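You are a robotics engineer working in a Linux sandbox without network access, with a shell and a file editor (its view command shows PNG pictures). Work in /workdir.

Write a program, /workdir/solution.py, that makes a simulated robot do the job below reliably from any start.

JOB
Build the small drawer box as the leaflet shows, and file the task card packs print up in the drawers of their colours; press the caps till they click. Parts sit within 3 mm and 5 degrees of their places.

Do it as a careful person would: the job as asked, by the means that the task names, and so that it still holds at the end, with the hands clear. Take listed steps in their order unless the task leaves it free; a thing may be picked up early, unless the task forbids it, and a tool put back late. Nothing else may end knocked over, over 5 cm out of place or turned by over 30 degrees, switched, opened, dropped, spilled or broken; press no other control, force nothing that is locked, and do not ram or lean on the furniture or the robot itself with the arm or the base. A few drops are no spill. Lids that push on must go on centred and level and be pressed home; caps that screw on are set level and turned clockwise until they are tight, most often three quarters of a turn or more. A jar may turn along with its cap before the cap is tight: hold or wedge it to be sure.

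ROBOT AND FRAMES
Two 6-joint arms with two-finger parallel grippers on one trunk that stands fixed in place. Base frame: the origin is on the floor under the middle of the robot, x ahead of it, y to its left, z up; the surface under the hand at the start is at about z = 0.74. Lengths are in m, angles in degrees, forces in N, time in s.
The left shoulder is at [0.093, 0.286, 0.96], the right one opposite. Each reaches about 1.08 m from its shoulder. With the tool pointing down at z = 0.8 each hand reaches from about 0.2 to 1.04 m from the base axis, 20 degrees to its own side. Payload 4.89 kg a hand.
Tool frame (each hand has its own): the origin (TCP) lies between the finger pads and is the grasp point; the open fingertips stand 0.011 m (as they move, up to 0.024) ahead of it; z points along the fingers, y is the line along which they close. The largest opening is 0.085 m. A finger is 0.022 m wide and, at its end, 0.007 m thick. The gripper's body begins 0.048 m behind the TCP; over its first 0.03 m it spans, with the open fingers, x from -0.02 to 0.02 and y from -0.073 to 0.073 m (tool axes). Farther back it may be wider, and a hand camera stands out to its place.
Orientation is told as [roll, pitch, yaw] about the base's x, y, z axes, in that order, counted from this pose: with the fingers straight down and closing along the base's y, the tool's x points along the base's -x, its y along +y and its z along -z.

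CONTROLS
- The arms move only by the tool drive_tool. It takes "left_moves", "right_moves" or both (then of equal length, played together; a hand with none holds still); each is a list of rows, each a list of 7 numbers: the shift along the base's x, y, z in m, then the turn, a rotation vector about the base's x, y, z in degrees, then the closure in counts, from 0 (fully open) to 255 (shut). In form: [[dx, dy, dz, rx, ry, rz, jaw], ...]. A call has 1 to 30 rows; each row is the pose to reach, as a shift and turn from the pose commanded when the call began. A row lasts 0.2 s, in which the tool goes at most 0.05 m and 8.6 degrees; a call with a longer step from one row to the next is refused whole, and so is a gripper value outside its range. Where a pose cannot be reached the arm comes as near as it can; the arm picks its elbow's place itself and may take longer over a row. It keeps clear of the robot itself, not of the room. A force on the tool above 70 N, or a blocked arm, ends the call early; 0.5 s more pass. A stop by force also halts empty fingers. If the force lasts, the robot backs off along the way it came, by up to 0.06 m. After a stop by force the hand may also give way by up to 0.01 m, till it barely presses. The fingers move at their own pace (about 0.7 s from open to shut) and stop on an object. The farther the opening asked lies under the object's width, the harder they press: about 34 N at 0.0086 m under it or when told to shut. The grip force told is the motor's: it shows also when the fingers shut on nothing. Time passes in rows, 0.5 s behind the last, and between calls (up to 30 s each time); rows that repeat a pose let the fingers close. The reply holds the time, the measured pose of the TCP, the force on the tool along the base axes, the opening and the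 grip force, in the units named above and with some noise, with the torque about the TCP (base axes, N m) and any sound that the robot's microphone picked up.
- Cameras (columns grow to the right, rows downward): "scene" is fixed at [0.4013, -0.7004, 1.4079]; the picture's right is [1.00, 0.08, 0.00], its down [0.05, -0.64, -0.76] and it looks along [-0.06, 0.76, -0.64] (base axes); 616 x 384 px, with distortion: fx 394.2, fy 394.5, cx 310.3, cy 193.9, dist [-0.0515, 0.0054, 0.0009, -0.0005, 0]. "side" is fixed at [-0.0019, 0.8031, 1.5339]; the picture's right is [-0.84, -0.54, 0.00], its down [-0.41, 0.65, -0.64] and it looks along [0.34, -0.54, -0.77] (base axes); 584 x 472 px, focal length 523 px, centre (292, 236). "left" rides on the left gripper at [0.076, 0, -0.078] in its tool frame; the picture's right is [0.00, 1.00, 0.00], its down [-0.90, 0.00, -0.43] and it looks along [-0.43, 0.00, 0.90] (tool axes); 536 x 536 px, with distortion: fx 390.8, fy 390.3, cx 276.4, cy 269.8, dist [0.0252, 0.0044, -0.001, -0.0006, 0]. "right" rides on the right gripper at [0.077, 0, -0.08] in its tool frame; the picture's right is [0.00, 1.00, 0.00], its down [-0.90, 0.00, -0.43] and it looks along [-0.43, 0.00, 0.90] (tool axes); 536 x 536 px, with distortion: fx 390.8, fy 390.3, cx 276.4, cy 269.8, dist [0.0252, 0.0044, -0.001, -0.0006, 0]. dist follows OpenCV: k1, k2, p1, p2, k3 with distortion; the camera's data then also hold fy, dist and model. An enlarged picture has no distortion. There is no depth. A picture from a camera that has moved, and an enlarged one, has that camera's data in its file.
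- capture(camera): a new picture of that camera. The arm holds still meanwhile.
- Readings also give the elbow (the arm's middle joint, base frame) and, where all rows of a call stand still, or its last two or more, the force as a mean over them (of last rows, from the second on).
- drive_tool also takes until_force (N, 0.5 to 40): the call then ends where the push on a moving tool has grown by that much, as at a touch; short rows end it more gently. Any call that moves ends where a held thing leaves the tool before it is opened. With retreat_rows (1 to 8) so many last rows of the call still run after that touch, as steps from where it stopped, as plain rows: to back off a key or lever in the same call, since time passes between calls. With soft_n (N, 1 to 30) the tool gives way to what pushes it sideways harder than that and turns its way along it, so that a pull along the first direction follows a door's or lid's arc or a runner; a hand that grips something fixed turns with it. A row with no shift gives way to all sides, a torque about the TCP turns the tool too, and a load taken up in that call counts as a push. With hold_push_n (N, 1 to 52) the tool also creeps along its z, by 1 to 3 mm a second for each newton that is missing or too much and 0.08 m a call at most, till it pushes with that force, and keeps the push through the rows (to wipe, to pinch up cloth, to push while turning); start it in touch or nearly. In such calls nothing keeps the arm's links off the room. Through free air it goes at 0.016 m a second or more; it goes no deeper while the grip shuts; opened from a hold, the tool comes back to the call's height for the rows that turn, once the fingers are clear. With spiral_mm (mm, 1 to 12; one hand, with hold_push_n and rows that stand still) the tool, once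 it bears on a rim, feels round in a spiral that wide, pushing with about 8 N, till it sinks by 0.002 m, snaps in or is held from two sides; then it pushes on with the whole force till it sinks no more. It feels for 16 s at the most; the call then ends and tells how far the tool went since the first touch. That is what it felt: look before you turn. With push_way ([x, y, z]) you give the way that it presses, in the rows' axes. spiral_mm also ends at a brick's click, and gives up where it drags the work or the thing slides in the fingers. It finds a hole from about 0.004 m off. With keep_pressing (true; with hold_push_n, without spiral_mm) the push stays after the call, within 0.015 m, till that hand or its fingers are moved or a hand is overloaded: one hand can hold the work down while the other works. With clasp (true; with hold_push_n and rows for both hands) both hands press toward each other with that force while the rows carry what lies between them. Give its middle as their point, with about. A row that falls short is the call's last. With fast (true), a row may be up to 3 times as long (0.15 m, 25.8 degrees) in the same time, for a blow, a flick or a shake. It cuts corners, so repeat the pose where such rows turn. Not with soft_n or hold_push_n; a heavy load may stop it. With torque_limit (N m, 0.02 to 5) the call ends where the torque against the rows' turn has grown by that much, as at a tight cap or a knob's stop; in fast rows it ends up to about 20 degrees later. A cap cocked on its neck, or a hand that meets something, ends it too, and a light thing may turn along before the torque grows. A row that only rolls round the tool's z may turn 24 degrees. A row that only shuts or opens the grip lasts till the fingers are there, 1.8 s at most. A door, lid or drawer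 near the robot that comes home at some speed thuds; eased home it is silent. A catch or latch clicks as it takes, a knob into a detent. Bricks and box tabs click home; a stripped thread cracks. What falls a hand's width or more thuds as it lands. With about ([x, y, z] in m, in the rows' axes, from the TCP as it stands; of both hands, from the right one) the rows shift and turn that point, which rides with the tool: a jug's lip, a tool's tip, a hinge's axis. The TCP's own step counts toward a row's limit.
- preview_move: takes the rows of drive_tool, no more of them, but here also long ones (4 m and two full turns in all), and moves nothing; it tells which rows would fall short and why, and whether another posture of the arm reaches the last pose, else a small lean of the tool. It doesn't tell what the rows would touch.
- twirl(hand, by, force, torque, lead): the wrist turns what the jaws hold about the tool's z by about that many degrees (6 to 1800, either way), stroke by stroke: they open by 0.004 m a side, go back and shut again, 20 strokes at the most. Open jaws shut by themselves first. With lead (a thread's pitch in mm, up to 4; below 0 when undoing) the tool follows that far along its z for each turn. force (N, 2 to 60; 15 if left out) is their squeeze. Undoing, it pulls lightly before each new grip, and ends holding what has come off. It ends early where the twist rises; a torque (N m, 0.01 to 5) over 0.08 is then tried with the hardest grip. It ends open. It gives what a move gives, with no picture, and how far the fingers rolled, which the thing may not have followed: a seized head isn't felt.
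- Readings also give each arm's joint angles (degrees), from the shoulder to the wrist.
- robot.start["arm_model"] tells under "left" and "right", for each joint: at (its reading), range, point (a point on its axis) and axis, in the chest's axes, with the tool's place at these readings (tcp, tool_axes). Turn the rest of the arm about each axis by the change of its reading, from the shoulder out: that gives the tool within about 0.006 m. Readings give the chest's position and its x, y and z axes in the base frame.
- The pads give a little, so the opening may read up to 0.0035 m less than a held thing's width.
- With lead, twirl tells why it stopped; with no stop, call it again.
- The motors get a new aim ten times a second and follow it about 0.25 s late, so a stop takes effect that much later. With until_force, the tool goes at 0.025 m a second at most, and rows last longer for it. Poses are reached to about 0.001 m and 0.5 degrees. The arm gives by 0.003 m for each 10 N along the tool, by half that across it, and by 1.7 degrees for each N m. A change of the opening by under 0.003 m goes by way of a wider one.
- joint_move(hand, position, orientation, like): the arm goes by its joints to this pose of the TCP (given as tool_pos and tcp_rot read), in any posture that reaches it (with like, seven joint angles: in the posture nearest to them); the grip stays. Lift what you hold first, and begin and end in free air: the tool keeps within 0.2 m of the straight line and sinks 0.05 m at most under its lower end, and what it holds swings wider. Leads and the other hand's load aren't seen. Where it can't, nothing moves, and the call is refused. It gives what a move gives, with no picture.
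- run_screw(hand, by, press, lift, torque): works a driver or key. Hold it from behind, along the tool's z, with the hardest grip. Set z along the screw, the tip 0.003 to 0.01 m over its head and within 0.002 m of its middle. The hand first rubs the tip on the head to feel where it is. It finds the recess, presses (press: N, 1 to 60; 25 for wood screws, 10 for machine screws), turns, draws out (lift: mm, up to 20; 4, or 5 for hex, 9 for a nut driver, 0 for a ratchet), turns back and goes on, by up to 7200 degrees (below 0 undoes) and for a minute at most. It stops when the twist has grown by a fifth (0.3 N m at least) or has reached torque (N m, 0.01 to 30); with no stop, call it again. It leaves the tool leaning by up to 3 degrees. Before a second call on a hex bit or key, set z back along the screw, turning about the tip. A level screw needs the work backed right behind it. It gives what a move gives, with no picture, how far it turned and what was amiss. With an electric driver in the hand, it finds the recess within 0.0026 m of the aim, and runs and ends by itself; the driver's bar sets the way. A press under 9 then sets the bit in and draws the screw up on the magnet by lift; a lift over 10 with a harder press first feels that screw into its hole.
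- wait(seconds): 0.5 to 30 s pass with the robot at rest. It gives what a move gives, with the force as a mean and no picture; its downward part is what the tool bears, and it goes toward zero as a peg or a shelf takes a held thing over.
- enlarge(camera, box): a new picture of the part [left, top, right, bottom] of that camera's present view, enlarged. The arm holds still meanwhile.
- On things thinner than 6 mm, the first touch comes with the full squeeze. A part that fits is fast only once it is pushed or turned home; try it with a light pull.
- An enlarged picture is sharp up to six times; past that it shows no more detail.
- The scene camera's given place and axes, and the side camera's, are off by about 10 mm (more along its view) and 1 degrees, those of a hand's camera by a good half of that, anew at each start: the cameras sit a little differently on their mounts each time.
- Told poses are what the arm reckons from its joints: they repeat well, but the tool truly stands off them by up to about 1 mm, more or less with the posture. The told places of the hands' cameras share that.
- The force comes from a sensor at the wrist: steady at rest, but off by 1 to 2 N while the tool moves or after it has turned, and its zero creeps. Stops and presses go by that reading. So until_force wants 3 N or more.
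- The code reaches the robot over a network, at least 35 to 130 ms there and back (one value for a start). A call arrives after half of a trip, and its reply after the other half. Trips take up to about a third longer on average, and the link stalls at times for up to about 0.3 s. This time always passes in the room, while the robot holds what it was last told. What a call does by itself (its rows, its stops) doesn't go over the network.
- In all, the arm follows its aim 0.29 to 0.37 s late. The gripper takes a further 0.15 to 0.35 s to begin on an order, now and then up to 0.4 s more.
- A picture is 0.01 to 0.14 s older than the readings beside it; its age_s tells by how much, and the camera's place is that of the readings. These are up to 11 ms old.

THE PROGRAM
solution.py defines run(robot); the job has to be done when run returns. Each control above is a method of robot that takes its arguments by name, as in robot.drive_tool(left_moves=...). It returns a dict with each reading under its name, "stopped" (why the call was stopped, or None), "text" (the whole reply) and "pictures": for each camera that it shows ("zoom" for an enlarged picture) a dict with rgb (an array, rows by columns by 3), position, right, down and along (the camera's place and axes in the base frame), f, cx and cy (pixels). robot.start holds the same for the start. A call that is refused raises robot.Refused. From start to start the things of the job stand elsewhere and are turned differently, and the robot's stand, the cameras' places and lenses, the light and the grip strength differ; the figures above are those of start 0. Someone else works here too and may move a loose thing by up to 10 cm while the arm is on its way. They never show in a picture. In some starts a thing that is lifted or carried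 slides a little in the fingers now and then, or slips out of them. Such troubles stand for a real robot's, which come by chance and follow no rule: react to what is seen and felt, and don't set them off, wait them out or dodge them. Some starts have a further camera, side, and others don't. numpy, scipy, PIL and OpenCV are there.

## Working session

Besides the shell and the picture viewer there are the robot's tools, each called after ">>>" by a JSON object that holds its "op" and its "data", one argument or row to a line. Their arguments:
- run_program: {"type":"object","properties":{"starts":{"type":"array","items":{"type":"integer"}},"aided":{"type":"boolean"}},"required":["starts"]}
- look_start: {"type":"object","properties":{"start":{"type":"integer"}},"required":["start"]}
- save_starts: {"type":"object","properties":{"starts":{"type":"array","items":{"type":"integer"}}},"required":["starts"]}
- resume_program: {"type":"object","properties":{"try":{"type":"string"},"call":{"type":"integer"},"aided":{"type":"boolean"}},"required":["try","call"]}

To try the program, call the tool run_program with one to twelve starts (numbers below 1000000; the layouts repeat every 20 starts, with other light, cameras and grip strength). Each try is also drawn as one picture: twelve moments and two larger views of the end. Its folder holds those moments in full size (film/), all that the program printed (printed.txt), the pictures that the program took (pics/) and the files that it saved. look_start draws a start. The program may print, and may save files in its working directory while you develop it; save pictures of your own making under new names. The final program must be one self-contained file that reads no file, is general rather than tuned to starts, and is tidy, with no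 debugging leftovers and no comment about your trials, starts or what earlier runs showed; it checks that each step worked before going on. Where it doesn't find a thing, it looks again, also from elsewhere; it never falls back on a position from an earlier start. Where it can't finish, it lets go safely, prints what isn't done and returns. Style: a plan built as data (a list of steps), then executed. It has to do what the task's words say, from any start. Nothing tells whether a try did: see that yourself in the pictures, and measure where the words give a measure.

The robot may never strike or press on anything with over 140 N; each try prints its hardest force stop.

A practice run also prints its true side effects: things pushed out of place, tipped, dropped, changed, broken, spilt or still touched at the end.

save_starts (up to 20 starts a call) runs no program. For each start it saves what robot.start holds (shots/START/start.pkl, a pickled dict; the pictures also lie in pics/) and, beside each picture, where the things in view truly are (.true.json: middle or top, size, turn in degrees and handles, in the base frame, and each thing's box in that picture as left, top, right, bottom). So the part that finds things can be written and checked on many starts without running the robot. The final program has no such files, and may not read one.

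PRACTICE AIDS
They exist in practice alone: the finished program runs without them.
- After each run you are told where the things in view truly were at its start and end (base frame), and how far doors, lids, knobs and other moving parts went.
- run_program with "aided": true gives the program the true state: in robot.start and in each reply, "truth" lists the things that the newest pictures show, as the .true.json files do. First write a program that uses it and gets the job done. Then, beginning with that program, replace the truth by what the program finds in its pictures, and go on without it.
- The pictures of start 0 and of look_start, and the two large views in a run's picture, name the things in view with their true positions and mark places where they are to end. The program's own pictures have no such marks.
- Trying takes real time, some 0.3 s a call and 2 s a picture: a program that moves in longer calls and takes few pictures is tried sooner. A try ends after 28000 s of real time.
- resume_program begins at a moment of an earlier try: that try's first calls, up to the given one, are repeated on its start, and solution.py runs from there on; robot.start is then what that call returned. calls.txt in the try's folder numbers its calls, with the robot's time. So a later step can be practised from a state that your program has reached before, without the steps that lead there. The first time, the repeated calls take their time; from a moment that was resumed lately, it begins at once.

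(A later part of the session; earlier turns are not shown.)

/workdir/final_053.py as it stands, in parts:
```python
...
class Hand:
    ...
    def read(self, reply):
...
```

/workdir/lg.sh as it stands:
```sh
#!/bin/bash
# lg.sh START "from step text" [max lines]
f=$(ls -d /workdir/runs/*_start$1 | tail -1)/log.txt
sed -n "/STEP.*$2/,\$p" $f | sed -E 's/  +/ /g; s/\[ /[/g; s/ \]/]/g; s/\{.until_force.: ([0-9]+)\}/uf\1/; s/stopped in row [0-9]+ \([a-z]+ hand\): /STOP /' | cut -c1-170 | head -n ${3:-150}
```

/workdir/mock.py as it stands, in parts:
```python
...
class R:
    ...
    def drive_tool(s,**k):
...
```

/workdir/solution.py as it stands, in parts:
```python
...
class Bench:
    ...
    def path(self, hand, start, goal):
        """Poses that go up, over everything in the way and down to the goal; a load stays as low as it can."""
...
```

```bash
cd /workdir && ./lg.sh 575 "set cap 1" 400 | grep -v "fit[0-9]\|agree\|PREVIEW" | grep -B4 -A3 "heard\|STEP press" | cut -c1-230 | tail -70; grep -h "heard" runs/050_start575/log.txt | sed -E 's/  +/ /g' | tail -5 | cut -c1-400; grep -ho "'heard': [^}]*}" runs/04*/log.txt runs/05*/log.txt | sed -E 's/[0-9.]+/N/g' | sort | uniq -c | sort -rn | head -20
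```

```text
 #770 feel_in l [558.4 -45.2 938.2] F[0.1 -0.3 0.6] g15.6 uf10 
 #771 feel_in l [558.3 -45.1 931.] F[-0.2 0.2 -0.1] g15.6 uf8 
 #772 feel_in l [558.4 -45. 926.2] F[0. -0.2 0.1] g15.6 uf8 
 #773 feel_in l [558.1 -45.8 919.2] F[0.3 -0.5 0.1] g15.6 uf5 
 #774 set_cap l [558.2 -45.4 915.] F[0.1 -0.1 0.7] g15.6 uf14 STOP the force on the tool changed by as much as was asked; the {'heard': 'snap'} 
 #775 release l [557.8 -46.2 914.9] F[-0.1 -0.2 -0.5] g29.6 
 #776 rise l [558.2 -45.8 980.1] F[0.3 0.1 -0.5] g29.6 
 #777 rise l [558.3 -45.7 980.] F[0.2 0.3 -0.8] g85.3 
--
 #793 feel_in l [557.5 72.3 938.5] F[0.5 0.2 0.1] g15.9 uf10 
 #794 feel_in l [557.4 72.3 931.3] F[-0.1 0.1 -0.1] g15.9 uf8 
 #795 feel_in l [558. 71.7 926.2] F[-0.5 -0.4 0.2] g15.9 uf8 
 #796 feel_in l [558.2 72.4 919.1] F[-0.5 0.1 0.] g15.9 uf5 
 #797 set_cap l [557.5 72.3 915.5] F[0. 0.4 0.3] g15.9 uf14 STOP the force on the tool changed by as much as was asked; the c {'heard': 'snap'} 
 #798 release l [557.5 72.2 915.5] F[0.3 0.2 -0.1] g30.0 
 #799 rise l [557.4 72.3 981.1] F[0.2 0.3 -0.6] g30.0 
 #800 rise l [557.3 72.3 981.1] F[0.2 0.3 -0.2] g85.3 
--
 #817 feel_in l [485.9 -53.2 937.7] F[-0.1 -0.3 -0.7] g15.6 uf10 
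 #818 feel_in l [486.1 -53.2 930.1] F[0. 0.3 0.5] g15.6 uf8 
 #819 feel_in l [486.7 -52.5 926.3] F[0. 0.1 0.] g15.6 uf8 
 #820 feel_in l [485.5 -52.9 919.] F[0.4 -0.3 0.] g15.6 uf5 
 #821 set_cap l [485.9 -53. 914.8] F[0.3 0. 0.8] g15.6 uf14 STOP the force on the tool changed by as much as was asked; the {'heard': 'snap'} 
 #822 release l [485.9 -53. 914.8] F[-0.2 0.1 -0.2] g29.6 
 #823 rise l [485.6 -52.7 979.6] F[-0.4 0.1 -0.2] g29.6 
 #824 rise l [485.6 -52.8 979.7] F[-0.2 0. -0.2] g85.3 
--
 #843 feel_in l [457.2 80.6 924.] F[0.3 -0.1 -0.4] g15.6 uf8 
 #844 feel_in l [458.2 80. 918.8] F[-0.4 0. 0.1] g15.6 uf8 
 #845 feel_in l [457.4 81.2 912.2] F[-0.3 -0.1 0.2] g15.6 uf5 
 #846 set_cap l [456.6 81. 908.1] F[0.6 -0.5 1.1] g15.6 uf14 STOP the force on the tool changed by as much as was asked; the 
 #847 release l [457.4 80.5 908.1] F[0.3 0.4 -0.2] g29.6 {'heard': 'snap'} 
 #848 rise l [457.2 81. 972.5] F[-0.1 0.4 -0.5] g29.6 
 #849 rise l [457.2 81. 972.6] F[0. 0.2 -0.6] g85.3 
 SEAT set cap 4 on its pin [-58.8 -42.6 147. 0.1 0.2 -120.]
STEP press cap 4 till it clicks t=2047 cpu=147 call=850
 #853 route l [472.7 72. 997.1] F[2.1 -2.7 3.1] g85.3 
 #855 press_cap l [472.6 72. 997.1] F[2.4 -2.5 3.1] g0.0 
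 #856 press_cap l [472.6 71.8 932.4] F[2.6 -2.3 3.4] g0.0 
--
 #859 press_cap l [472.9 72.2 925.2] F[-0.1 -0.1 3.4] g0.0 uf30 STOP the force on the tool changed by as much as was asked; the 
 #860 rise l [471.9 72.4 989.3] F[0.5 0. 0.1] g0.0 
 #861 rise l [471.8 72.4 989.4] F[0.1 -0.1 0.] g85.3 
 SEAT press cap 4 till it clicks [-58.8 -42.7 147.9 0.1 0.1 -120.]
STEP press cap 4 till it clicks t=2085 cpu=147 call=861
 #864 route l [472.5 71.9 997.8] F[-0.1 0.3 0.1] g85.3 
 #866 press_cap l [472.5 72. 997.9] F[0.5 0.1 0.3] g0.0 
 #867 press_cap l [472.5 72.1 932.7] F[0.1 0. 0.4] g0.0 
--
 #870 press_cap l [473. 71.9 925.3] F[-0.6 0.6 2.9] g0.0 uf30 STOP the force on the tool changed by as much as was asked; the 
 #871 rise l [473.1 72.4 989.8] F[-0.3 -0.3 -0.4] g0.0 
 #872 rise l [473.1 72.3 989.7] F[-0.2 0. -0.6] g84.8 
 SEAT press cap 4 till it clicks [-58.6 -42.9 147.9 0.2 0. -120.]
STEP press cap 4 till it clicks t=2121 cpu=148 call=872
 #875 route l [472.9 72.5 997.1] F[0.1 -0.1 -0.7] g84.8 
 #877 press_cap l [472.3 71.5 997.1] F[0.3 0. -0.6] g0.0 
 #878 press_cap l [472.8 72.7 933.2] F[0.2 -0.3 0.] g0.0 
 #774 set_cap l [558.2 -45.4 915. ] F[ 0.1 -0.1 0.7] g15.6 {'until_force': 14} stopped in row 13 (left hand): the force on the tool changed by as much as was asked; the {'heard': 'snap'} 
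 #797 set_cap l [557.5 72.3 915.5] F[0. 0.4 0.3] g15.9 {'until_force': 14} stopped in row 9 (left hand): the force on the tool changed by as much as was asked; the c {'heard': 'snap'} 
 #821 set_cap l [485.9 -53. 914.8] F[0.3 0. 0.8] g15.6 {'until_force': 14} stopped in row 12 (left hand): the force on the tool changed by as much as was asked; the {'heard': 'snap'} 
 #847 release l [457.4 80.5 908.1] F[ 0.3 0.4 -0.2] g29.6 {'heard': 'snap'} 
    118 'heard': 'snap'}
     42 'heard': 'thud'}
      1 'heard': 'thud, thud, thud, thud'}
```

```bash
cd /workdir && cat > probe.py <<'E'
def run(robot):
    r=robot.start
    h=min(('left','right'),key=lambda n:r[n+'_finger_gap'])
    def say(w,r): print(w,h,r[h+'_tool_pos'],r[h+'_tcp_rot'],r[h+'_wrist_force'],r[h+'_finger_gap'],(r['stopped'] or '')[:30],'HEARD',r.get('heard'))
    say('push',r)
    say('hold',robot.drive_tool(**{h+'_moves':[[0,0,0,0,0,0,255]]}))
    say('hold',robot.drive_tool(**{h+'_moves':[[0,0,0,0,0,0,255]]*5}))
    say('open',robot.drive_tool(**{h+'_moves':[[0,0,0,0,0,0,168]]}))
    say('rise',robot.drive_tool(**{h+'_moves':[[0,0,.03,0,0,0,168],[0,0,.06,0,0,0,168]]}))
E
cp probe.py solution.py
```

```text
(no output)
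```

>>> {"op": "resume_program", "data": {
  "try": "053_start1035",
  "call": 832
}}

```text
start 1035: the program ran to its end; ended at 1424 s after 4 calls; force stops 0; side effects: none; picture: runs/054_start1035/film.png
truly, at the start (base frame, m): drawer box frame middle [0.463, 0.024, 0.818], turned -177.0 degrees; side panel middle [0.535, -0.124, 0.81], turned -90.0 degrees; side panel middle [0.535, -0.204, 0.81], turned -90.0 degrees; back panel middle [0.535, -0.162, 0.81], turned -90.0 degrees; green card drawer middle [0.487, 0.181, 0.76], turned 12.0 degrees; green task card pack middle [0.341, -0.269, 0.755], turned 101.0 degrees; green task card pack middle [0.42, -0.207, 0.755], turned -88.0 degrees; yellow card drawer middle [0.305, 0.354, 0.76], turned -93.0 degrees; yellow task card pack middle [0.277, -0.177, 0.755], turned -90.0 degrees; yellow task card pack middle [0.34, -0.473, 0.749], turned -55.0 degrees; pink card drawer middle [0.466, 0.38, 0.76], turned -90.0 degrees; pink task card pack middle [0.306, -0.071, 0.753], turned 116.0 degrees; pink task card pack middle [0.539, -0.408, 0.753], turned 93.0 degrees; blue card drawer middle [0.341, 0.23, 0.76], turned -90.0 degrees; blue task card pack middle [0.298, 0.018, 0.749], turned -149.0 degrees; blue task card pack middle [0.507, -0.269, 0.755], turned 169.0 degrees
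truly, at the end (base frame, m): drawer box frame middle [0.522, 0.015, 0.818], turned -89.0 degrees; side panel middle [0.522, 0.069, 0.816], turned -89.0 degrees; side panel middle [0.523, -0.04, 0.816], turned 91.0 degrees; back panel middle [0.57, 0.015, 0.816], turned 1.0 degrees; green card drawer middle [0.513, 0.014, 0.766], turned -90.0 degrees; green task card pack middle [0.521, 0.039, 0.765], turned -90.0 degrees; green task card pack middle [0.521, -0.012, 0.765], turned -89.0 degrees; yellow card drawer middle [0.514, 0.015, 0.799], turned -90.0 degrees; yellow task card pack middle [0.522, -0.01, 0.798], turned -91.0 degrees; yellow task card pack middle [0.521, 0.04, 0.798], turned -88.0 degrees; pink card drawer middle [0.513, 0.015, 0.832], turned -89.0 degrees; pink task card pack middle [0.521, 0.041, 0.831], turned -89.0 degrees; pink task card pack middle [0.521, -0.01, 0.831], turned -90.0 degrees; blue card drawer middle [0.514, 0.015, 0.865], turned -89.0 degrees; blue task card pack middle [0.521, 0.041, 0.864], turned -88.0 degrees; box top middle [0.522, 0.014, 0.896], turned -89.0 degrees
push left [0.4627, 0.0825, 0.9086] [0.2, -60.2, -29.5] [-0.3, -0.3, 3.1] 0.0156 stopped in row 11 (left hand): HEARD None
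hold left [0.4627, 0.0825, 0.9086] [0.3, -60.2, -29.5] [0.1, 0.2, 2.7] 0.0156  HEARD None
hold left [0.4627, 0.0825, 0.9086] [0.3, -60.2, -29.5] [-0.2, 0.1, 2.5] 0.0156  HEARD None
open left [0.4628, 0.0827, 0.9077] [-0.6, -60.0, -28.8] [0.5, 0.8, 0.1] 0.0284  HEARD snap
rise left [0.4629, 0.0825, 0.9677] [-0.2, -59.8, -29.2] [0.5, 0.3, -0.4] 0.0284  HEARD None
```

View /workdir/runs/053_start1032/film.png

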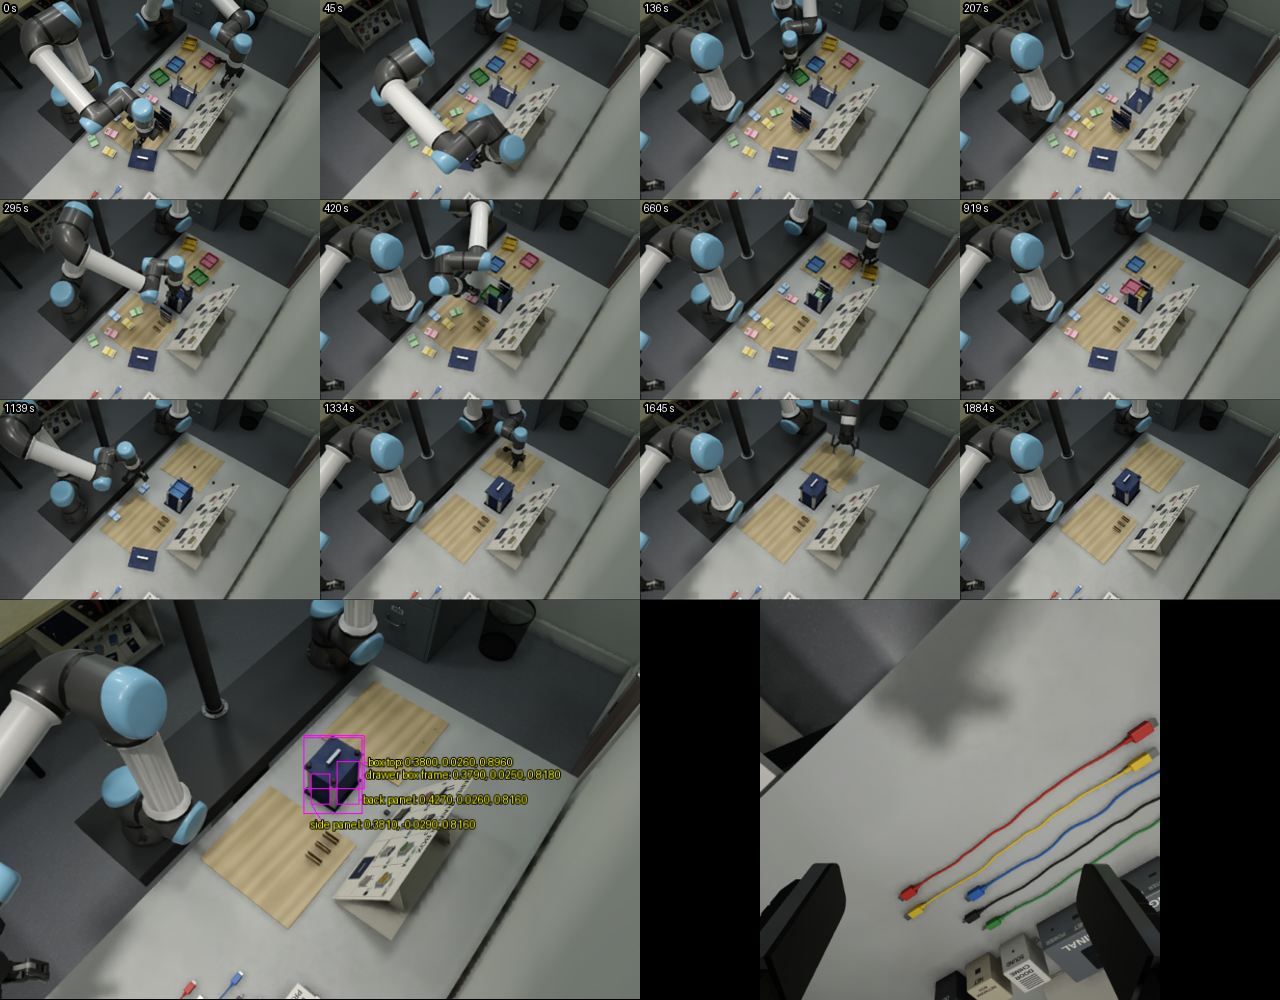

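```bash
cd /workdir; cp final_053.py solution.py; tail -190 runs/053_start1032/calls.txt | awk '{printf "%s:%.1f%s ", $1, $2-p, substr($4,1,1); p=$2}'; echo; ls runs/053_start1032/pics | tail -130 | grep png | tr '\n' ' '; cat mont.py
```

```text
853:1416.7d 854:1.3d 855:1.2d 856:1.7d 857:0.0e 858:0.8p 859:0.1p 860:4.4d 861:0.1e 862:2.2d 863:2.4d 864:1.9d 865:0.0c 866:1.6d 867:1.3d 868:0.1p 869:4.0d 870:1.2d 871:1.3d 872:1.7d 873:0.2p 874:2.2d 875:0.1c 876:0.1p 877:4.2d 878:0.1c 879:0.1p 880:2.8d 881:0.1c 882:0.0p 883:4.3d 884:0.0c 885:26.2p 886:0.1p 887:4.8d 888:1.5d 889:3.6d 890:2.0d 891:0.9d 892:1.3d 893:1.4d 894:0.3p 895:4.1d 896:0.0e 897:0.1p 898:2.1d 899:0.0e 900:0.4p 901:2.3d 902:0.0c 903:0.1p 904:3.5d 905:0.0c 906:0.1p 907:2.5d 908:0.0c 909:0.1p 910:3.4d 911:0.1c 912:30.0p 913:0.1p 914:5.1d 915:1.4d 916:3.7d 917:2.3d 918:0.8d 919:1.3d 920:1.5d 921:0.3p 922:4.0d 923:0.1e 924:0.0p 925:2.7d 926:0.0e 927:0.4p 928:2.3d 929:0.0c 930:0.1p 931:2.9d 932:0.0c 933:0.1p 934:2.4d 935:0.1c 936:0.1p 937:3.4d 938:0.1c 939:28.1p 940:0.1p 941:5.1d 942:1.4d 943:3.7d 944:2.3d 945:0.8d 946:1.3d 947:1.4d 948:0.4p 949:4.0d 950:0.1e 951:0.1p 952:2.6d 953:0.1e 954:0.4p 955:2.5d 956:0.0c 957:0.1p 958:3.4d 959:0.1c 960:0.0p 961:2.5d 962:0.1c 963:0.0p 964:3.5d 965:0.0c 966:30.1p 967:0.1p 968:5.1d 969:1.4d 970:3.7d 971:4.4d 972:0.9d 973:1.3d 974:1.4d 975:0.5p 976:4.1d 977:0.1e 978:0.1p 979:2.6d 980:0.1e 981:0.6p 982:2.7d 983:0.0c 984:0.2p 985:3.4d 986:0.1c 987:0.1p 988:2.4d 989:0.1c 990:0.1p 991:3.5d 992:0.0c 993:30.1p 994:0.1p 995:4.9d 996:0.0e 997:1.2p 998:2.9d 999:0.0c 1000:0.2p 1001:4.4d 1002:0.1c 1003:0.1p 1004:3.7d 1005:0.0c 1006:0.1p 1007:3.5d 1008:0.0c 1009:30.1p 1010:0.1p 1011:6.7d 1012:0.0e 1013:1.2p 1014:2.9d 1015:0.0c 1016:0.2p 1017:4.5d 1018:0.0c 1019:0.1p 1020:3.7d 1021:0.0c 1022:0.2p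 1023:3.4d 1024:0.1c 1025:30.0p 1026:0.1p 1027:6.7d 1028:0.0e 1029:1.2p 1030:2.8d 1031:0.1c 1032:0.1p 1033:4.5d 1034:0.0c 1035:0.2p 1036:3.6d 1037:0.1c 1038:0.1p 1039:2.8d 1040:0.1c 1041:4.6p 1042:5.1d 
677_zoom.png 685_zoom.png 688_zoom.png 693_zoom.png 697_left.png 702_left.png 706_left.png 712_zoom.png 715_zoom.png 723_zoom.png 727_right.png 733_right.png 740_zoom.png 744_zoom.png 748_right.png 753_zoom.png 760_zoom.png 764_zoom.png 768_right.png 773_right.png 780_zoom.png 784_zoom.png 787_zoom.png 795_right.png 801_right.png 805_right.png 809_zoom.png 812_zoom.png 816_zoom.png 820_right.png 825_right.png 834_zoom.png 840_zoom.png 844_left.png 851_zoom.png 852_left.png 862_zoom.png 866_zoom.png 870_left.png 875_zoom.png 876_left.png 886_zoom.png 890_zoom.png 894_left.png 900_zoom.png 901_left.png 911_zoom.png 915_zoom.png 919_left.png 929_left.png 932_left.png 935_left.png 938_left.png 951_zoom.png 954_zoom.png 957_left.png 960_left.png 963_left.png 966_left.png 979_zoom.png 982_zoom.png 985_left.png 988_left.png 991_left.png 994_left.png import pickle, numpy as np, cv2, json
ims=[]
for s in range(20):
    d=pickle.load(open(f'shots/{s}/start.pkl','rb'))
    p=d['pictures']
    print(s, list(p), [ (c,p[c]['rgb'].shape[:2],round(p[c]['f'])) for c in p], p['scene']['position'], p['scene']['along'], d['chest position'], d['left_tool_pos'], d['right_tool_pos'])
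    im=cv2.resize(p['scene']['rgb'],(616,384))[:,:,::-1].copy()
    cv2.putText(im,str(s),(5,25),0,1,(0,255,255),2)
    ims.append(im)
for k in range(0,20,9):
    g=ims[k:k+9]; g+= [np.zeros_like(ims[0])]*(-len(g)%3)
    cv2.imwrite(f'v/m{k//9}.jpg',np.vstack([np.hstack(g[i:i+3]) for i in range(0,len(g),3)]))
```

```bash
cd /workdir && cmp solution.py final_053.py; python3 - <<'E'
import cv2,glob,numpy as np,os
fs=sorted(glob.glob('runs/053_start1032/pics/*.png'),key=lambda f:int(os.path.basename(f).split('_')[0]))
fs=[f for f in fs if int(os.path.basename(f).split('_')[0])>=929]
print([os.path.basename(f) for f in fs])
z=[f for f in fs if 'zoom' in f]
sel=fs[:4]+z[:11]+fs[-5:]
ims=[]
for f in sel:
    im=cv2.resize(cv2.imread(f),(320,320)); im=np.clip(255*(im/255.)**.7,0,255).astype(np.uint8); cv2.putText(im,os.path.basename(f)[:-4],(4,16),0,.5,(0,255,255),1); ims.append(im)
ims+=[np.zeros_like(ims[0])]*(-len(ims)%5)
cv2.imwrite('v/m.png',np.vstack([np.hstack(ims[i:i+5]) for i in range(0,len(ims),5)]))
E
sed -n 1,248p src/f_job.py
```

```text
['929_left.png', '932_left.png', '935_left.png', '938_left.png', '951_zoom.png', '954_zoom.png', '957_left.png', '960_left.png', '963_left.png', '966_left.png', '979_zoom.png', '982_zoom.png', '985_left.png', '988_left.png', '991_left.png', '994_left.png', '1006_zoom.png', '1009_zoom.png', '1012_left.png', '1015_left.png', '1019_left.png', '1022_left.png', '1034_zoom.png', '1037_zoom.png', '1040_left.png', '1043_left.png', '1046_left.png', '1049_left.png', '1054_zoom.png', '1057_left.png', '1060_left.png', '1063_left.png', '1066_left.png', '1070_zoom.png', '1073_left.png', '1076_left.png', '1079_left.png', '1082_left.png', '1087_zoom.png', '1090_left.png', '1093_left.png', '1096_left.png', '1099_left.png']


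# ---------------------------------------------------------------- places

LANE = Kind("lane", Shape([box(88, 76, (0, 30)), box(66, (-184, 0), (0, 30))], []), [])
BACK_SLOT = shift(0, 47.5, FLOOR)
SIDE_SLOTS = (shift(58.75, 0, FLOOR), level(-58.75, 0, FLOOR, 180))
SHELVES = [shift(z=FLOOR + PITCH * k) for k in range(len(COLOURS))]
AJAR = (-58, -58, -58, -5)
POCKETS = [shift(25.5 * side, 0, 4.5) for side in SIDES]
DROP = 6.0
PLATE_SEAT = shift(z=POST_TOP)
CAP_SEATS = [shift(x, y, POST_TOP + 6.5) for x, y in PINS]


def holding(hand, pose):
    """The tool's pose that gives the held thing this pose."""
    return pose @ inverse(hand.load.offset)


def upright(pose, height=0.0):
    """The pose stood straight, about the point at this height on its axis."""
    return level(*apply(pose, [0, 0, height]), yaw_of(pose)) @ shift(z=-height)


def on_runners(offset):
    """A drawer's pose in the frame, set to the height at which it lies on the front ends of the nearest runners."""
    return raised(offset, -wrap(apply(offset, [0, -43 - offset[1, 3], 0])[2] - FLOOR, PITCH))


def turns(thing, pose):
    """All the poses in which the thing is the same as in this one."""
    return [pose @ turn(z=yaw) for yaw in range(0, 360, thing.kind.period)]


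def table_area(bench):
    """The part of the table that is sure to be there: all between the things, and back to the leaflet's stand."""
    points = [point[:2] for thing in bench.parts + bench.boards for point in thing.hull()]
    points += [(bench.leaflet.pose[0, 3] + 170, point[1]) for board in bench.boards for point in board.hull()]
    return cv2.convexHull(np.float32(points))


def on_table(bench, points):
    return all(cv2.pointPolygonTest(bench.area, point[:2].tolist(), False) >= 0 for point in points)


def in_lane(bench, site):
    lane = Thing(LANE, offset=site)
    return [thing for thing in bench.parts if thing is not bench.frame and not thing.carrier
            and lane.distances(apply(thing.pose, skin(thing.kind.bounds, 15))).min() < 0]


def choose_site(bench):
    """Where the frame can stand on the bare table with its front to the robot and room for a drawer before it."""
    floor, tall = patch(70, 60, 3, 20), skin(FRAME.bounds, 30)
    x, y = bench.frame.pose[:2, 3]
    options = []
    for dx, dy in itertools.product(range(-140, 141, 20), range(-130, 131, 10)):
        site = level(x + dx, y + dy, TABLE, -90)
        flat = min([50, *(board.distances(apply(site, floor)).min() for board in bench.boards)])
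        room = min(thing.distances(apply(site, tall)).min() for thing in (bench.leaflet, bench.back, *bench.sides))
        if flat > 10 and room > 25 and site[0, 3] > 390 and on_table(bench, apply(site, corners(BASE))):
            reach = min(340, *(np.linalg.norm(apply(site, [0, -170, 0])[:2] - hand.base) for hand in bench.hands))
            ease = min(flat, 30) / 15 + min(room, 70) / 25 + site[0, 3] / 200 + reach / 30
            options.append((len(in_lane(bench, site)) - ease, site))
    if not options:
        raise Setback("there is no room to build the box")
    return min(options, key=lambda option: option[0])[1]


def free_places(bench, thing):
    """Roomy, flat and near places where the thing could be laid, each turned every way."""
    lane, reach = Thing(LANE, offset=bench.site), np.linalg.norm(thing.kind.bounds[1, :2])
    low, high = bench.area[:, 0].min(axis=0), bench.area[:, 0].max(axis=0)
    spots = patch((max(low[0], 240), high[0]), (low[1], high[1]), TABLE + 10, 12)
    rooms = np.min([other.distances(spots) - 30 * (other.hull()[:, 2].max() > TABLE + 60)
                    for other in (lane, *bench.around(thing, *bench.boards))], axis=0) - reach
    options = []
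    for spot, room in zip(spots[rooms > 2], rooms[rooms > 2]):
        if on_table(bench, dots(ring(*spot, reach), 50)):
            rim = dots(ring(*spot[:2], TABLE + 3, max(reach, 40)), 20)
            on_board = np.any([board.distances(rim) < 0 for board in bench.boards] or [[False]], axis=0)
            cramped = min(np.linalg.norm(spot[:2] - hand.base) for hand in bench.hands) < 295
            cost = np.linalg.norm(spot - thing.pose[:3, 3]) / 15 - min(room, 25) + 25 * (on_board.any() != on_board.all()) + 25 * cramped
            options.append((cost, level(*spot[:2], TABLE + BOARD * on_board.any(), yaw_of(thing.pose))))
    places = []
    for _, place in sorted(options, key=lambda option: option[0]):
        if len(places) < 3 and all(distance(place, other) > 20 for other in places):
            places.append(place)
    return [place @ turn(z=yaw) for place in places for yaw in range(0, 360, 45)]


def free_racks(bench):
    """Places for the back panel, which can't stand by itself: the slots that the side panels have left."""
    return [level(*rack.pose[:2, 3], TABLE + BOARD, yaw_of(rack.pose) + yaw) for rack in bench.racks[1:] for yaw in ACROSS
            if not any(map(rack.holds, bench.sides))]


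# ---------------------------------------------------------------- carrying

def lift(bench, hand):
    """Lifts the held thing; a drawer that reaches into the frame is drawn out of it first."""
    inside = apply(inverse(bench.frame.pose), hand.load.hull())
    if hand.load.kind is DRAWER and bench.frame.holds(hand.load):
        hand.move(shift(*bench.frame.pose[:2, 1] * (-66 - inside[:, 1].max()), 0.5) @ hand.pose, step=5)
        hand.source = hand.pose
    hand.move(raised(hand.pose, 30), step=12, rest=0)


def lay_down(bench, hand, goal):
    """Sets the held thing down and looks whether it stands there."""
    thing = hand.load
    bench.travel(hand, holding(hand, raised(goal, 40)))
    bench.check_load(hand, hand.look(thing.hull(10)))
    hand.move(holding(hand, raised(goal, 30)), rest=1)
    hand.move(holding(hand, raised(goal, -1.5)), step=2.5, until_force=5)
    if hand.stopped and hand.body(hand.pose, hand.gap)[:, 2].min() < thing.hull()[:, 2].min() + 1:
        hand.move(raised(hand.pose, 1.5), rest=0)
    bench.release(hand)
    thing.put(goal)
    bench.rise(hand)
    if not bench.confirm(thing, [hand.look(thing.hull(12))], close_look):
        bench.lose(thing, "does not lie where it was put")


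def slides(bench, thing):
    """Poses with more room round them that the thing can slide to, the best first."""
    def depths(move):
        return np.array([other.distances(points + move).min() for other in others]).clip(None, 0)

    def room(move):
        middle = apply(shift(*move) @ thing.pose, [thing.kind.middle])
        return -sum(max(0, (125 if other.hull()[:, 2].max() > TABLE + 60 else 60) - other.distances(middle)[0])
                    for other in others if not other.carrier and other not in bench.boards) - np.linalg.norm(move) / 8

    others, points = bench.around(thing), apply(thing.pose, skin(thing.kind.blocks[0][1], 10))
    points[points[:, 2] < TABLE + 4, 2] = TABLE + 2.5
    moves, rest = [], np.zeros(3)
    for yaw in range(0, 360, 20):
        for move in apply(turn(z=yaw), patch((10, 120), 0, 0, 10)):
            if (depths(move) < depths(rest) - 1.5).any() or not on_table(bench, [points.mean(axis=0) + move]):
                break
            moves += [move] * bool(room(move) > room(rest) + 15)
    return [shift(*move) @ thing.pose for move in sorted(moves, key=room, reverse=True)]


def drag_clear(bench, thing):
    """Drags the thing toward the open with the shut fingertips pressed on it; gives whether there is a way."""
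    points, areas = facets(thing.kind.blocks[0][1], 28)
    tops = points[np.sign(points - thing.kind.centre) * unit(areas) @ thing.pose[2, :3] > 0.55]
    touches = [Grip(inverse(thing.pose) @ tool_pose(*apply(raised(thing.pose, 12), top), yaw, lean) @ shift(z=-fingertip(0)),
                    0, 0, np.linalg.norm(top - thing.kind.centre) / 6 + lean / 15)
               for top in tops for yaw in range(0, 360, 45) for lean in (0, 22, 44)]
    choice = bench.choose(thing, slides(bench, thing)[:5], touches)
    if choice:
        hand, touch = bench.come_to(thing, choice[2], [choice[1]])
        hand.grip(0)
        hand.move(raised(thing.pose @ touch.pose, -25), step=4, rest=0, until_force=4)
        if hand.stopped and distance(hand.pose, thing.pose @ touch.pose) < 22:
            hand.move(choice[2] @ inverse(thing.pose) @ hand.pose, step=2.5, rest=0, hold_push_n=6, push_way=[0, 0, -1])
            thing.put(choice[2])
        bench.rise(hand)
    return bool(choice)


def draw_box_forward(bench):
    """Pushes the box toward the robot by its back panel, to free what lies behind it."""
    frame, goal = bench.frame, bench.frame.pose @ shift(y=-55)
    hand, shove = bench.come_to(frame, goal, SHOVES)
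    hand.grip(shove.opening)
    hand.move(frame.pose @ shove.pose, step=10, until_force=8)
    if not hand.stopped:
        hand.move(goal @ shift(y=-10) @ shove.pose, step=4, until_force=12)
        frame.put(frame.pose @ shift(y=min(0, 10 - distance(hand.pose, frame.pose @ shove.pose))))
        hand.move(frame.pose @ shift(y=6) @ shove.pose, rest=0)
    bench.rise(hand)
    measure_frame(bench, bench.look_at(frame))


def lay_aside(bench, thing, handy=lambda place: True):
    """Lays the thing at a free place: in its best way and handy if that can be done, else in the next best way."""
    kind, places = thing.kind, free_racks(bench) if thing.kind is BACK else free_places(bench, thing)
    rests = [[place @ kind.resting(spin) for place in places for spin in spins] for spins in kind.rests]
    best = list(filter(handy, rests[0]))
    for goals, holds in ((best, kind.grips), *((goals, kind.all_grips) for goals in (best, *rests))):
        taken = bench.take(thing, [raised(goal, DROP) for goal in goals], holds)
        if taken:
            lift(bench, taken[0])
            return lay_down(bench, taken[0], raised(taken[1], -DROP))
    x, y, _ = apply(inverse(bench.frame.pose) @ thing.pose, kind.middle)
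    behind = bench.back.carrier and distance(bench.frame.pose, bench.site) < 70 and y > 0 and 70 < np.hypot(x, y) < 190
    if (kind in (CAP, FRAME) or not drag_clear(bench, thing)) and behind:
        draw_box_forward(bench)
    bench.lose(thing, "is out of reach")


def fetch(bench, thing, goals, holds=None):
    """Lifts the thing so that it can go to one of the goals, by way of free places if these holds don't serve."""
    for _ in range(4):
        thing.misses += 1
        taken = (not holds or thing.misses % 3) and bench.take(thing, goals, holds or thing.kind.grips)
        if taken:
            thing.misses = 0
            lift(bench, taken[0])
            return taken
        lay_aside(bench, thing, lambda place: any(bench.ways(thing, place, goals, holds or thing.kind.grips)))
        thing.misses = 0
    bench.lose(thing, "is out of reach")


def clear_lane(bench, site, wanted):
    for thing in in_lane(bench, site):
        if thing is not wanted:
            lay_aside(bench, thing)


def measure_frame(bench, views):
    frame = bench.frame
    if not bench.confirm(frame, views, sweep):
        bench.lose(frame, "is not where it was")
    frame.put(bedded(FRAME, upright(frame.pose, 70)))


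def measure_drawer(bench, drawer, hand):
    """Measures the frame, the drawer in it and the packs in the drawer."""
    views = bench.look_at(drawer, margin=45, hand=hand)
    measure_frame(bench, views)
    for thing, method in ((drawer, settle), *((pack, settle_flat) for pack in bench.riders(drawer))):
        if not bench.confirm(thing, views, method):
            bench.lose(thing, "is not to be seen in its place")


def prepare(bench, thing, goals, holds=None):
    """Measures the frame with the hand that is going to bring this thing to it."""
    choice = bench.choose(thing, goals, holds or thing.kind.grips)
    measure_frame(bench, bench.look_at(bench.frame, hand=choice and choice[0]))


def aim(bench, view):
    """Measures the frame, as far as it shows in a picture from the hand that holds a part over it."""
    frame = bench.frame
    found = fit(FRAME.shape, frame.pose, [view], (1.5, 1.5, 0.2, 0.2, 0.2, 0.7), bench.screens(frame), axes=PLATE_SEAT)
    if found.support > 0.6:
        frame.put(upright(found.pose, POST_TOP))
    elif found.count > 40:
        bench.lose(frame, "is not where it was")
```

View /workdir/v/m.png

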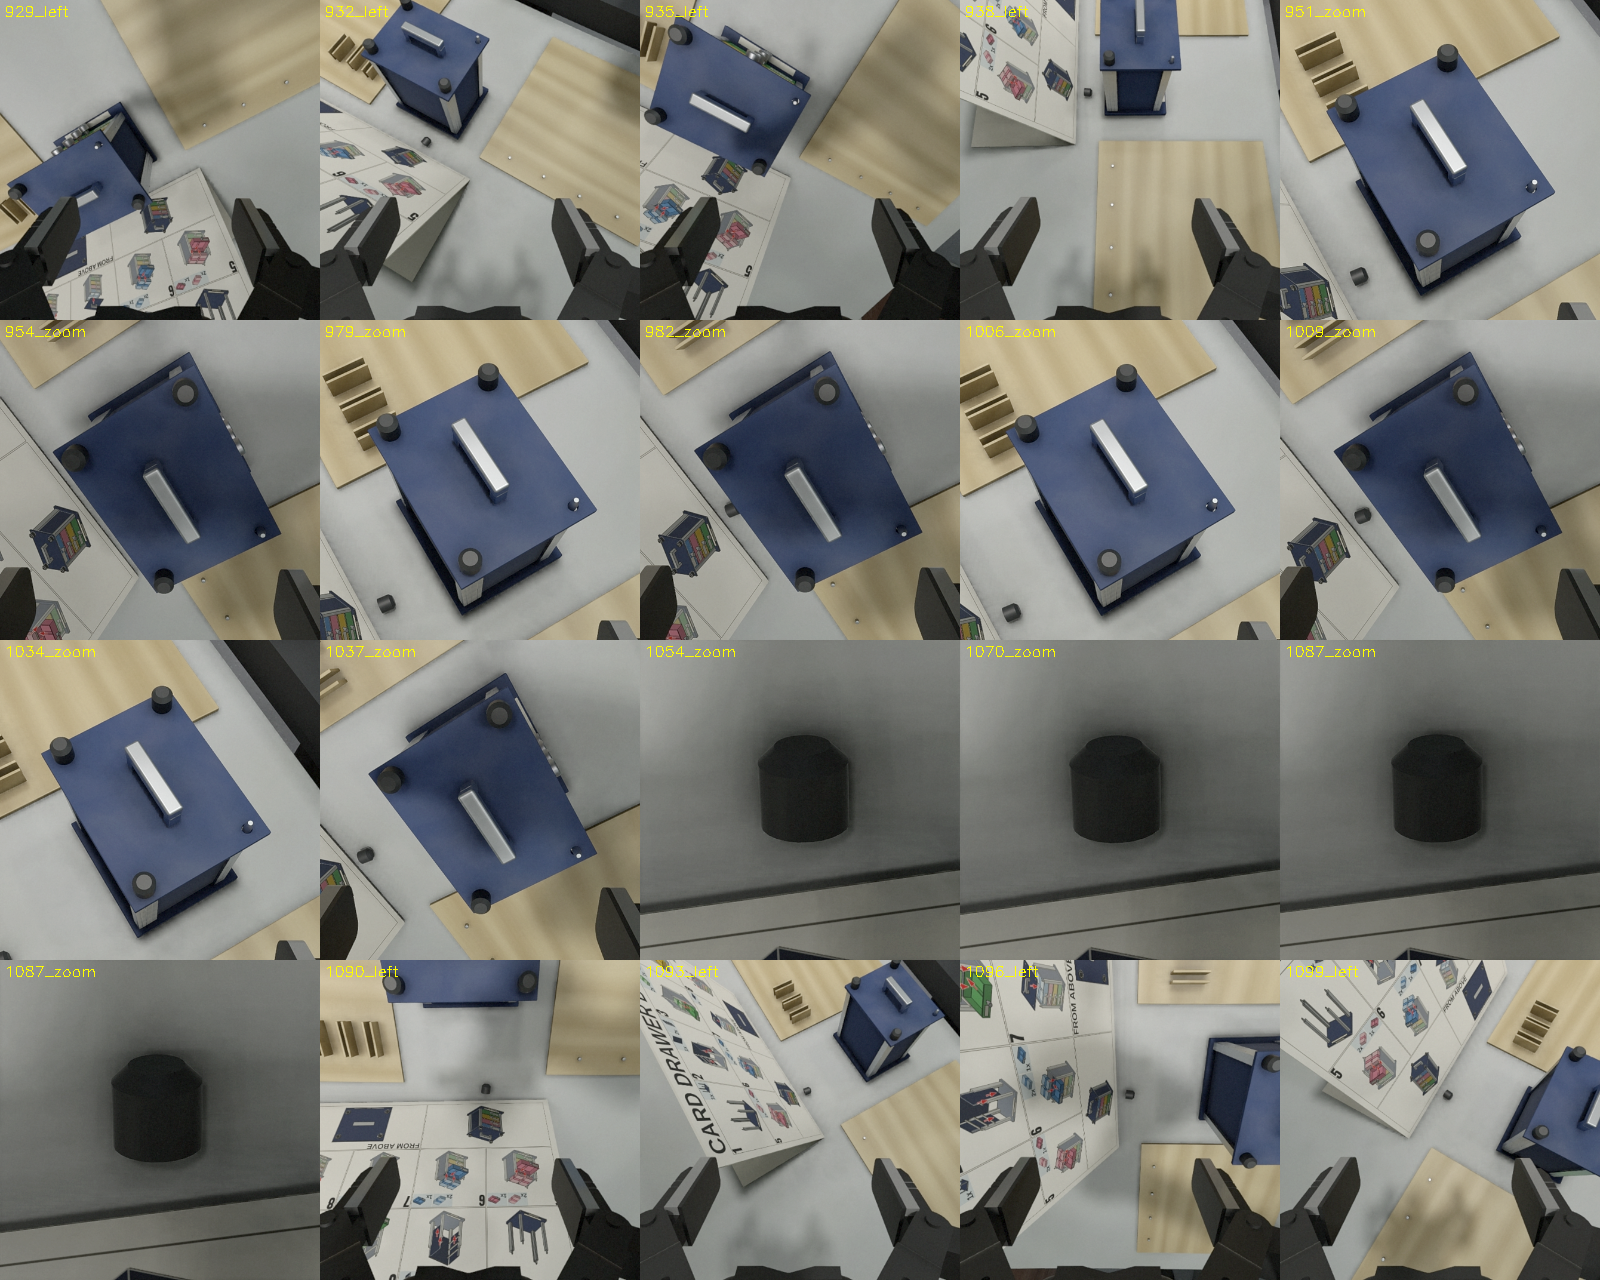

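```bash
cd /workdir && python3 - <<'E'
import ast
src=open('final_053.py').read(); L=src.split('\n')
want={'close_look','identify','confirm','take','trace','lose','agreement','find_caps','settle','come_to','approach','spot'}
for n in ast.walk(ast.parse(src)):
    if isinstance(n,ast.FunctionDef) and n.name in want: print('\n'.join(L[n.lineno-1:n.end_lineno]))
E
grep -n "^CAP\b\|^CAP =" -A8 src/c_parts.py | cut -c1-200; grep -n "^SHOVES" -A2 src/c_parts.py; grep -n "class View" -A26 src/*.py | cut -d- -f3- ; cat runs/053_start1032/pics/1054_zoom.json; cat runs/053_start1032/pics/1040_left.json
```

```text
def settle(kind, guess, views, others):
    """The best fit of a part that lies about there."""
    views = clearest(kind, guess, views)
    spin = {SIDE: (1.5, 1.5, 3), BACK: (1.5, 1.5, 3), FRAME: (1, 1, 3), CAP: (1 + 8 * abs(guess[2, 0]), 1, 0)}
    return fit(kind.shape, guess, views, (3, 3, 3, *spin.get(kind, (3, 3, 3))), others, axes=shift(*kind.middle))
def identify(kind, guess, views, others):
    """The best fit of a part that lies about there, whichever way round."""
    start = shift(*apply(guess, kind.centre) - kind.centre) if kind is CAP else guess
    fits = [settle(kind, pose, views, others) for pose in (guess, *kind.turned(start, kind.twins))]
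    found = max(fits, key=lambda other: other.count * (other.support + 0.03 * (other is fits[0]) - 0.5))
    if kind is CAP:
        found.pose = found.pose @ turn(z=-yaw_of(inverse(guess) @ found.pose))
    if kind in MARKS:
        rivals = [Fit(pose, found.support, found.count) if kind is PACK else settle(kind, pose, views, others)
                  for pose in kind.turned(found.pose, FLIPS if kind is PACK else FLIPS[::3])]
        views = clearest(kind, guess, views)
        found = max(rivals, key=lambda rival: 3 * rival.support + mark_contrast(kind, rival.pose, views) - angle(rival.pose, guess) / 1e5)
    return found
def close_look(kind, guess, views, others):
    """The best fit in a picture from near by, which also shows which way round a small part lies."""
    return (identify if kind in (PACK, CAP) else settle)(kind, guess, views, others)
def agreement(thing, pose, views, others):
    """The share of the thing's visible pattern that has the right tint."""
    hits = []
    for view, (tint, there, points) in itertools.product(views, thing.kind.pattern):
        if there:
            points = apply(pose, points)
            pixels = np.round(view.project(points)).astype(int).clip(0, view.size - 1)
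            seen = view.open_area[pixels[:, 1], pixels[:, 0]] > 0
            for shape, place in others:
                seen &= ~shape.hides(place, view.eye, points)
            hits += list(tinted(view, tint, thing.colour)[pixels[seen, 1], pixels[seen, 0]])
    return np.mean(hits) if len(hits) > 5 else 1.0
    def confirm(self, thing, views, method=settle):
        """Whether the views show the thing about where it is thought to be; if so, its place is put right."""
        found = method(thing.kind, thing.pose, views, self.screens(thing))
        good = convincing(thing, found, views, self.screens(thing))
        if good:
            thing.put(found.pose, thing.carrier)
        return good
    def spot(self, things, views):
        """Looks for lost things of one sort in these views, and once more at each doubtful place."""
        def remoteness(pose):
            return min(min([distance(pose, other.pose) for other in self.parts if not other.lost], default=0), 300) / 1500

        kind, colour = things[0].kind, things[0].colour
        candidates = [(likeness - remoteness(pose), pose) for likeness, pose in search(kind, colour, views)]
        candidates = sorted((entry for entry in candidates if entry[0] > 0.3 and not self.taken(kind, entry[1])), key=lambda entry: -entry[0])
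        fits = [(likeness, identify(kind, pose, views, self.screens(None))) for likeness, pose in candidates[:2 * len(things) + 1]]
        for likeness, found in sorted(fits, key=lambda entry: -entry[0] - entry[1].support):
            thing = next((thing for thing in things if thing.lost), None)
            if thing and likeness + found.support > 0.9 and not self.taken(kind, found.pose):
                candidate = Thing(kind, colour, found.pose)
                if likeness < (0.72 if kind is CAP else 0.55) or found.support < 0.7 or tilt_of(found.pose) > 45:
                    nearer = self.look_at(candidate)
                    found = identify(kind, found.pose, nearer, self.screens(None))
                    if not convincing(candidate, found, nearer, self.screens(None)):
                        continue
                thing.put(found.pose)
        return not any(thing.lost for thing in things)
    def trace(self, thing, views):
        """Looks in these views for a thing that may have come to lie in any way."""
        kind, screens = thing.kind, self.screens(thing)
        alike = [apply(other.pose, corners(solid)) for other in self.known() for solid in other.kind.shape.solids
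                 if not other.rides_on(thing) and (other.colour == thing.colour or other is self.leaflet)]
        fits = []
        for pose in (*locate(kind, thing.colour, views, screens, alike, thing.pose), thing.pose):
            found = refine(kind, pose, views, screens)
            if not self.taken(kind, found.pose) and convincing(thing, found, views, screens):
                fits.append(found)
                if found.support > 0.8:
                    break
        if fits:
            thing.put(max(fits, key=lambda found: found.count * (found.support - 0.5)).pose)
        return bool(fits)
    def come_to(self, thing, goal, touches):
        """Brings an open hand over the best of these touches; gives both."""
        choice = self.choose(thing, [goal], touches)
        if not choice:
            raise Setback(f"the {thing.name} is out of reach")
        hand, touch, _ = choice
        hand.set_gap(FULL_GAP)
        self.travel(hand, self.hover(hand, thing.pose @ touch.pose))
        return hand, touch
    def approach(self, thing, hand, grip):
        """Brings the open fingers round the thing; gives whether it is still there between them."""
        hand.set_gap(FULL_GAP)
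        self.travel(hand, self.hover(hand, thing.pose @ grip.pose))
        thought = thing.pose
        if not self.confirm(thing, [hand.look(thing.hull(12))], close_look):
            return False
        if not lies_at(thing, thought, 15, 15):
            raise Setback(f"the {thing.name} lies otherwise than it seemed")
        thing.bed()
        tool = thing.pose @ grip.pose
        hand.grip(grip.opening)
        hand.move(backed(tool, min(thing.hull()[:, 2].max() + 35 - tool[2, 3], HOVER)), rest=0, until_force=10)
        if not hand.stopped:
            hand.move(tool, step=10, until_force=8)
        if distance(hand.pose, tool) < 2.5 and self.stays(thing, hand.look()):
            return True
        self.rise(hand)
        return False
    def take(self, thing, goals, holds):
        """Grips the thing so that it can go to one of the goals; gives the hand and that goal, if there are such."""
        thing.bed()
        choice = self.choose(thing, goals, holds)
        if not choice:
            return None
        hand, grip, goal = choice
        self.tried[thing, grip] += 1
        if not self.approach(thing, hand, grip):
            self.lose(thing, "is not where it was seen")
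        hand.grip(0)
        if abs(hand.gap - grip.width + 1) > 3.5:
            hand.grip(grip.opening)
            self.rise(hand)
            self.lose(thing, "is not between the fingers")
        seen = apply(inverse(hand.pose), (thing.pose @ grip.pose)[:3, 3])
        thing.put(hand.pose @ shift(seen[0]) @ inverse(grip.pose), hand)
        hand.load, hand.source = thing, hand.pose
        return hand, goal
    def lose(self, thing, why):
        thing.lost = True
        raise Setback(f"the {thing.name} {why}")
136:CAP = Kind("cap", Shape(
137-    [box(5.6, 5.6, (0, 12)), box(7.4, 3, (0, 12)), box(3, 7.4, (0, 12)), box(3.5, 3.5, (0, 15))],
138-    ring(0, 0, 0, 3.3, 16) + ring(0, 0, 15, 5, 16), 1.5,
139-    [*CAP_RINGS[0], *CAP_RINGS[1], *((a, b) for low, high in zip(CAP_RINGS, CAP_RINGS[1:]) for (a, _), (b, _) in zip(low, high))]),
140-    [("black", True, patch(4, 4, 9, 4)), ("black", False, dots(ring(0, 0, 9, 14, 16)))],
141-    (turn(), turn(y=180), *(turn(z=yaw) @ turn(y=90) for yaw in range(0, 360, 30))), 30)
142-
143-FRAME.blocks = [("navy", BASE)]
144-SIDE.blocks = [("navy", box((-5.25, 1.75), 38, (0, 129)))]
--
149:CAP.blocks = [("black", box(7, 7, (0, 15)))]
150-# A pack's title and a drawer's knob tell which way round they lie.
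151-MARKS = {PACK: patch(15, (20, 30), 18, 0.5), DRAWER: patch(9, (-62, -50), 16, 0.5)}
152-
153-RACK = Kind("rack", Shape([box(9, 27, (0, 27))], []), [])
154-LEAFLET = Kind("leaflet", Shape([box(213, (0, 345), (-260, 0))], []), [])
155-LEAFLET_PLAN_VIEW = patch((61, 141), (22, 82), 0)
156-
157-
--
206:CAP.grips = (grips([(0, 0, 4)], range(0, 360, 30), 16, 32, (0, -15, 15, -28, 28))
207-             + [Grip(turn(z=yaw) @ tool_pose(-x, 0, z, 0, lean) @ turn(z=roll) @ shift(z=-fingertip(16)), 16, 28, 10 - x)
208-                for lean, x, z in CAP_SLANTS for yaw in range(0, 360, 30) for roll in ALONG])
209-PRESSES = [Grip(tool_pose(0, 0, 21, yaw) @ shift(z=-fingertip(0)), 0, 0) for yaw in range(0, 360, 30)]
210-SHOVES = [Grip(tool_pose(0, 59, z, 90, lean) @ shift(-11, 0, -fingertip(gap)), gap, gap, z / 10 - gap / 20)
211-          for z in (60, 75) for lean in (17, 27) for gap in (56, 24)]
212-PUSHES = [tool_pose(0, -43.75, 14.5, -90, lean) @ shift(-11, 0, -fingertip(36)) for lean in (27, 17)]
213-
214-FRAME.handles = [(post, 0) for post in POSTS]
--
223:CAP.rests, DRAWER.rests, PACK.rests = ((FLIPS[:1], sides, FLIPS[1:2]) for sides in (
224-    [turn(y=90) @ turn(z=roll) for roll in range(0, 360, 30)], ON_SIDE[:3], ON_SIDE))
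210:SHOVES = [Grip(tool_pose(0, 59, z, 90, lean) @ shift(-11, 0, -fingertip(gap)), gap, gap, z / 10 - gap / 20)
211-          for z in (60, 75) for lean in (17, 27) for gap in (56, 24)]
212-PUSHES = [tool_pose(0, -43.75, 14.5, -90, lean) @ shift(-11, 0, -fingertip(36)) for lean in (27, 17)]
src/b_vision.py:65:class View:
    """A picture of a hand's camera, free of distortion, with the tool's pose at that moment."""

    def __init__(self, hand, picture):
        self.hand, self.tool, self.gap = hand, hand.pose.copy(), hand.gap
        self.focal = np.array([picture["f"], picture.get("fy", picture["f"])])
        self.centre = np.array([picture["cx"], picture["cy"]]) - 0.5
        self.rgb = np.asarray(picture["rgb"], np.float32)
        self.size = np.array(self.rgb.shape[1::-1])
        if picture.get("dist") is not None:
            lens = np.eye(3)
            lens[[0, 1], [0, 1]], lens[:2, 2] = self.focal, self.centre
            maps = cv2.initUndistortRectifyMap(lens, np.array(picture["dist"], float), None, lens,
                                               tuple(self.size.tolist()), cv2.CV_32FC1)
            self.rgb = cv2.remap(self.rgb, *maps, cv2.INTER_CUBIC, borderMode=cv2.BORDER_REPLICATE).clip(0, 255)
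        self.tone = cv2.GaussianBlur(self.rgb, (0, 0), 0.7)

    @property
    def camera(self):
        return self.tool @ self.hand.mount

    @property
    def eye(self):
        return self.camera[:3, 3]

    @cached_property
    def shades(self):
{"position": [0.4902, 0.0597, 0.91], "right": [0.1407, 0.9901, -0.0044], "down": [0.8934, -0.1251, 0.4314], "along": [0.4266, -0.0646, -0.9022], "f": 1836.0, "cx": 316.6, "cy": 299.6, "age_s": 0.031}{"position": [0.5143, -0.0615, 1.1159], "right": [-0.8677, 0.497, -0.0004], "down": [0.4485, 0.7832, 0.4307], "along": [0.2143, 0.3736, -0.9025], "f": 390.8, "cx": 276.4, "cy": 269.8, "fy": 390.3, "dist": [0.0252, 0.0044, -0.001, -0.0006, 0], "model": "radial", "age_s": 0.039}
```

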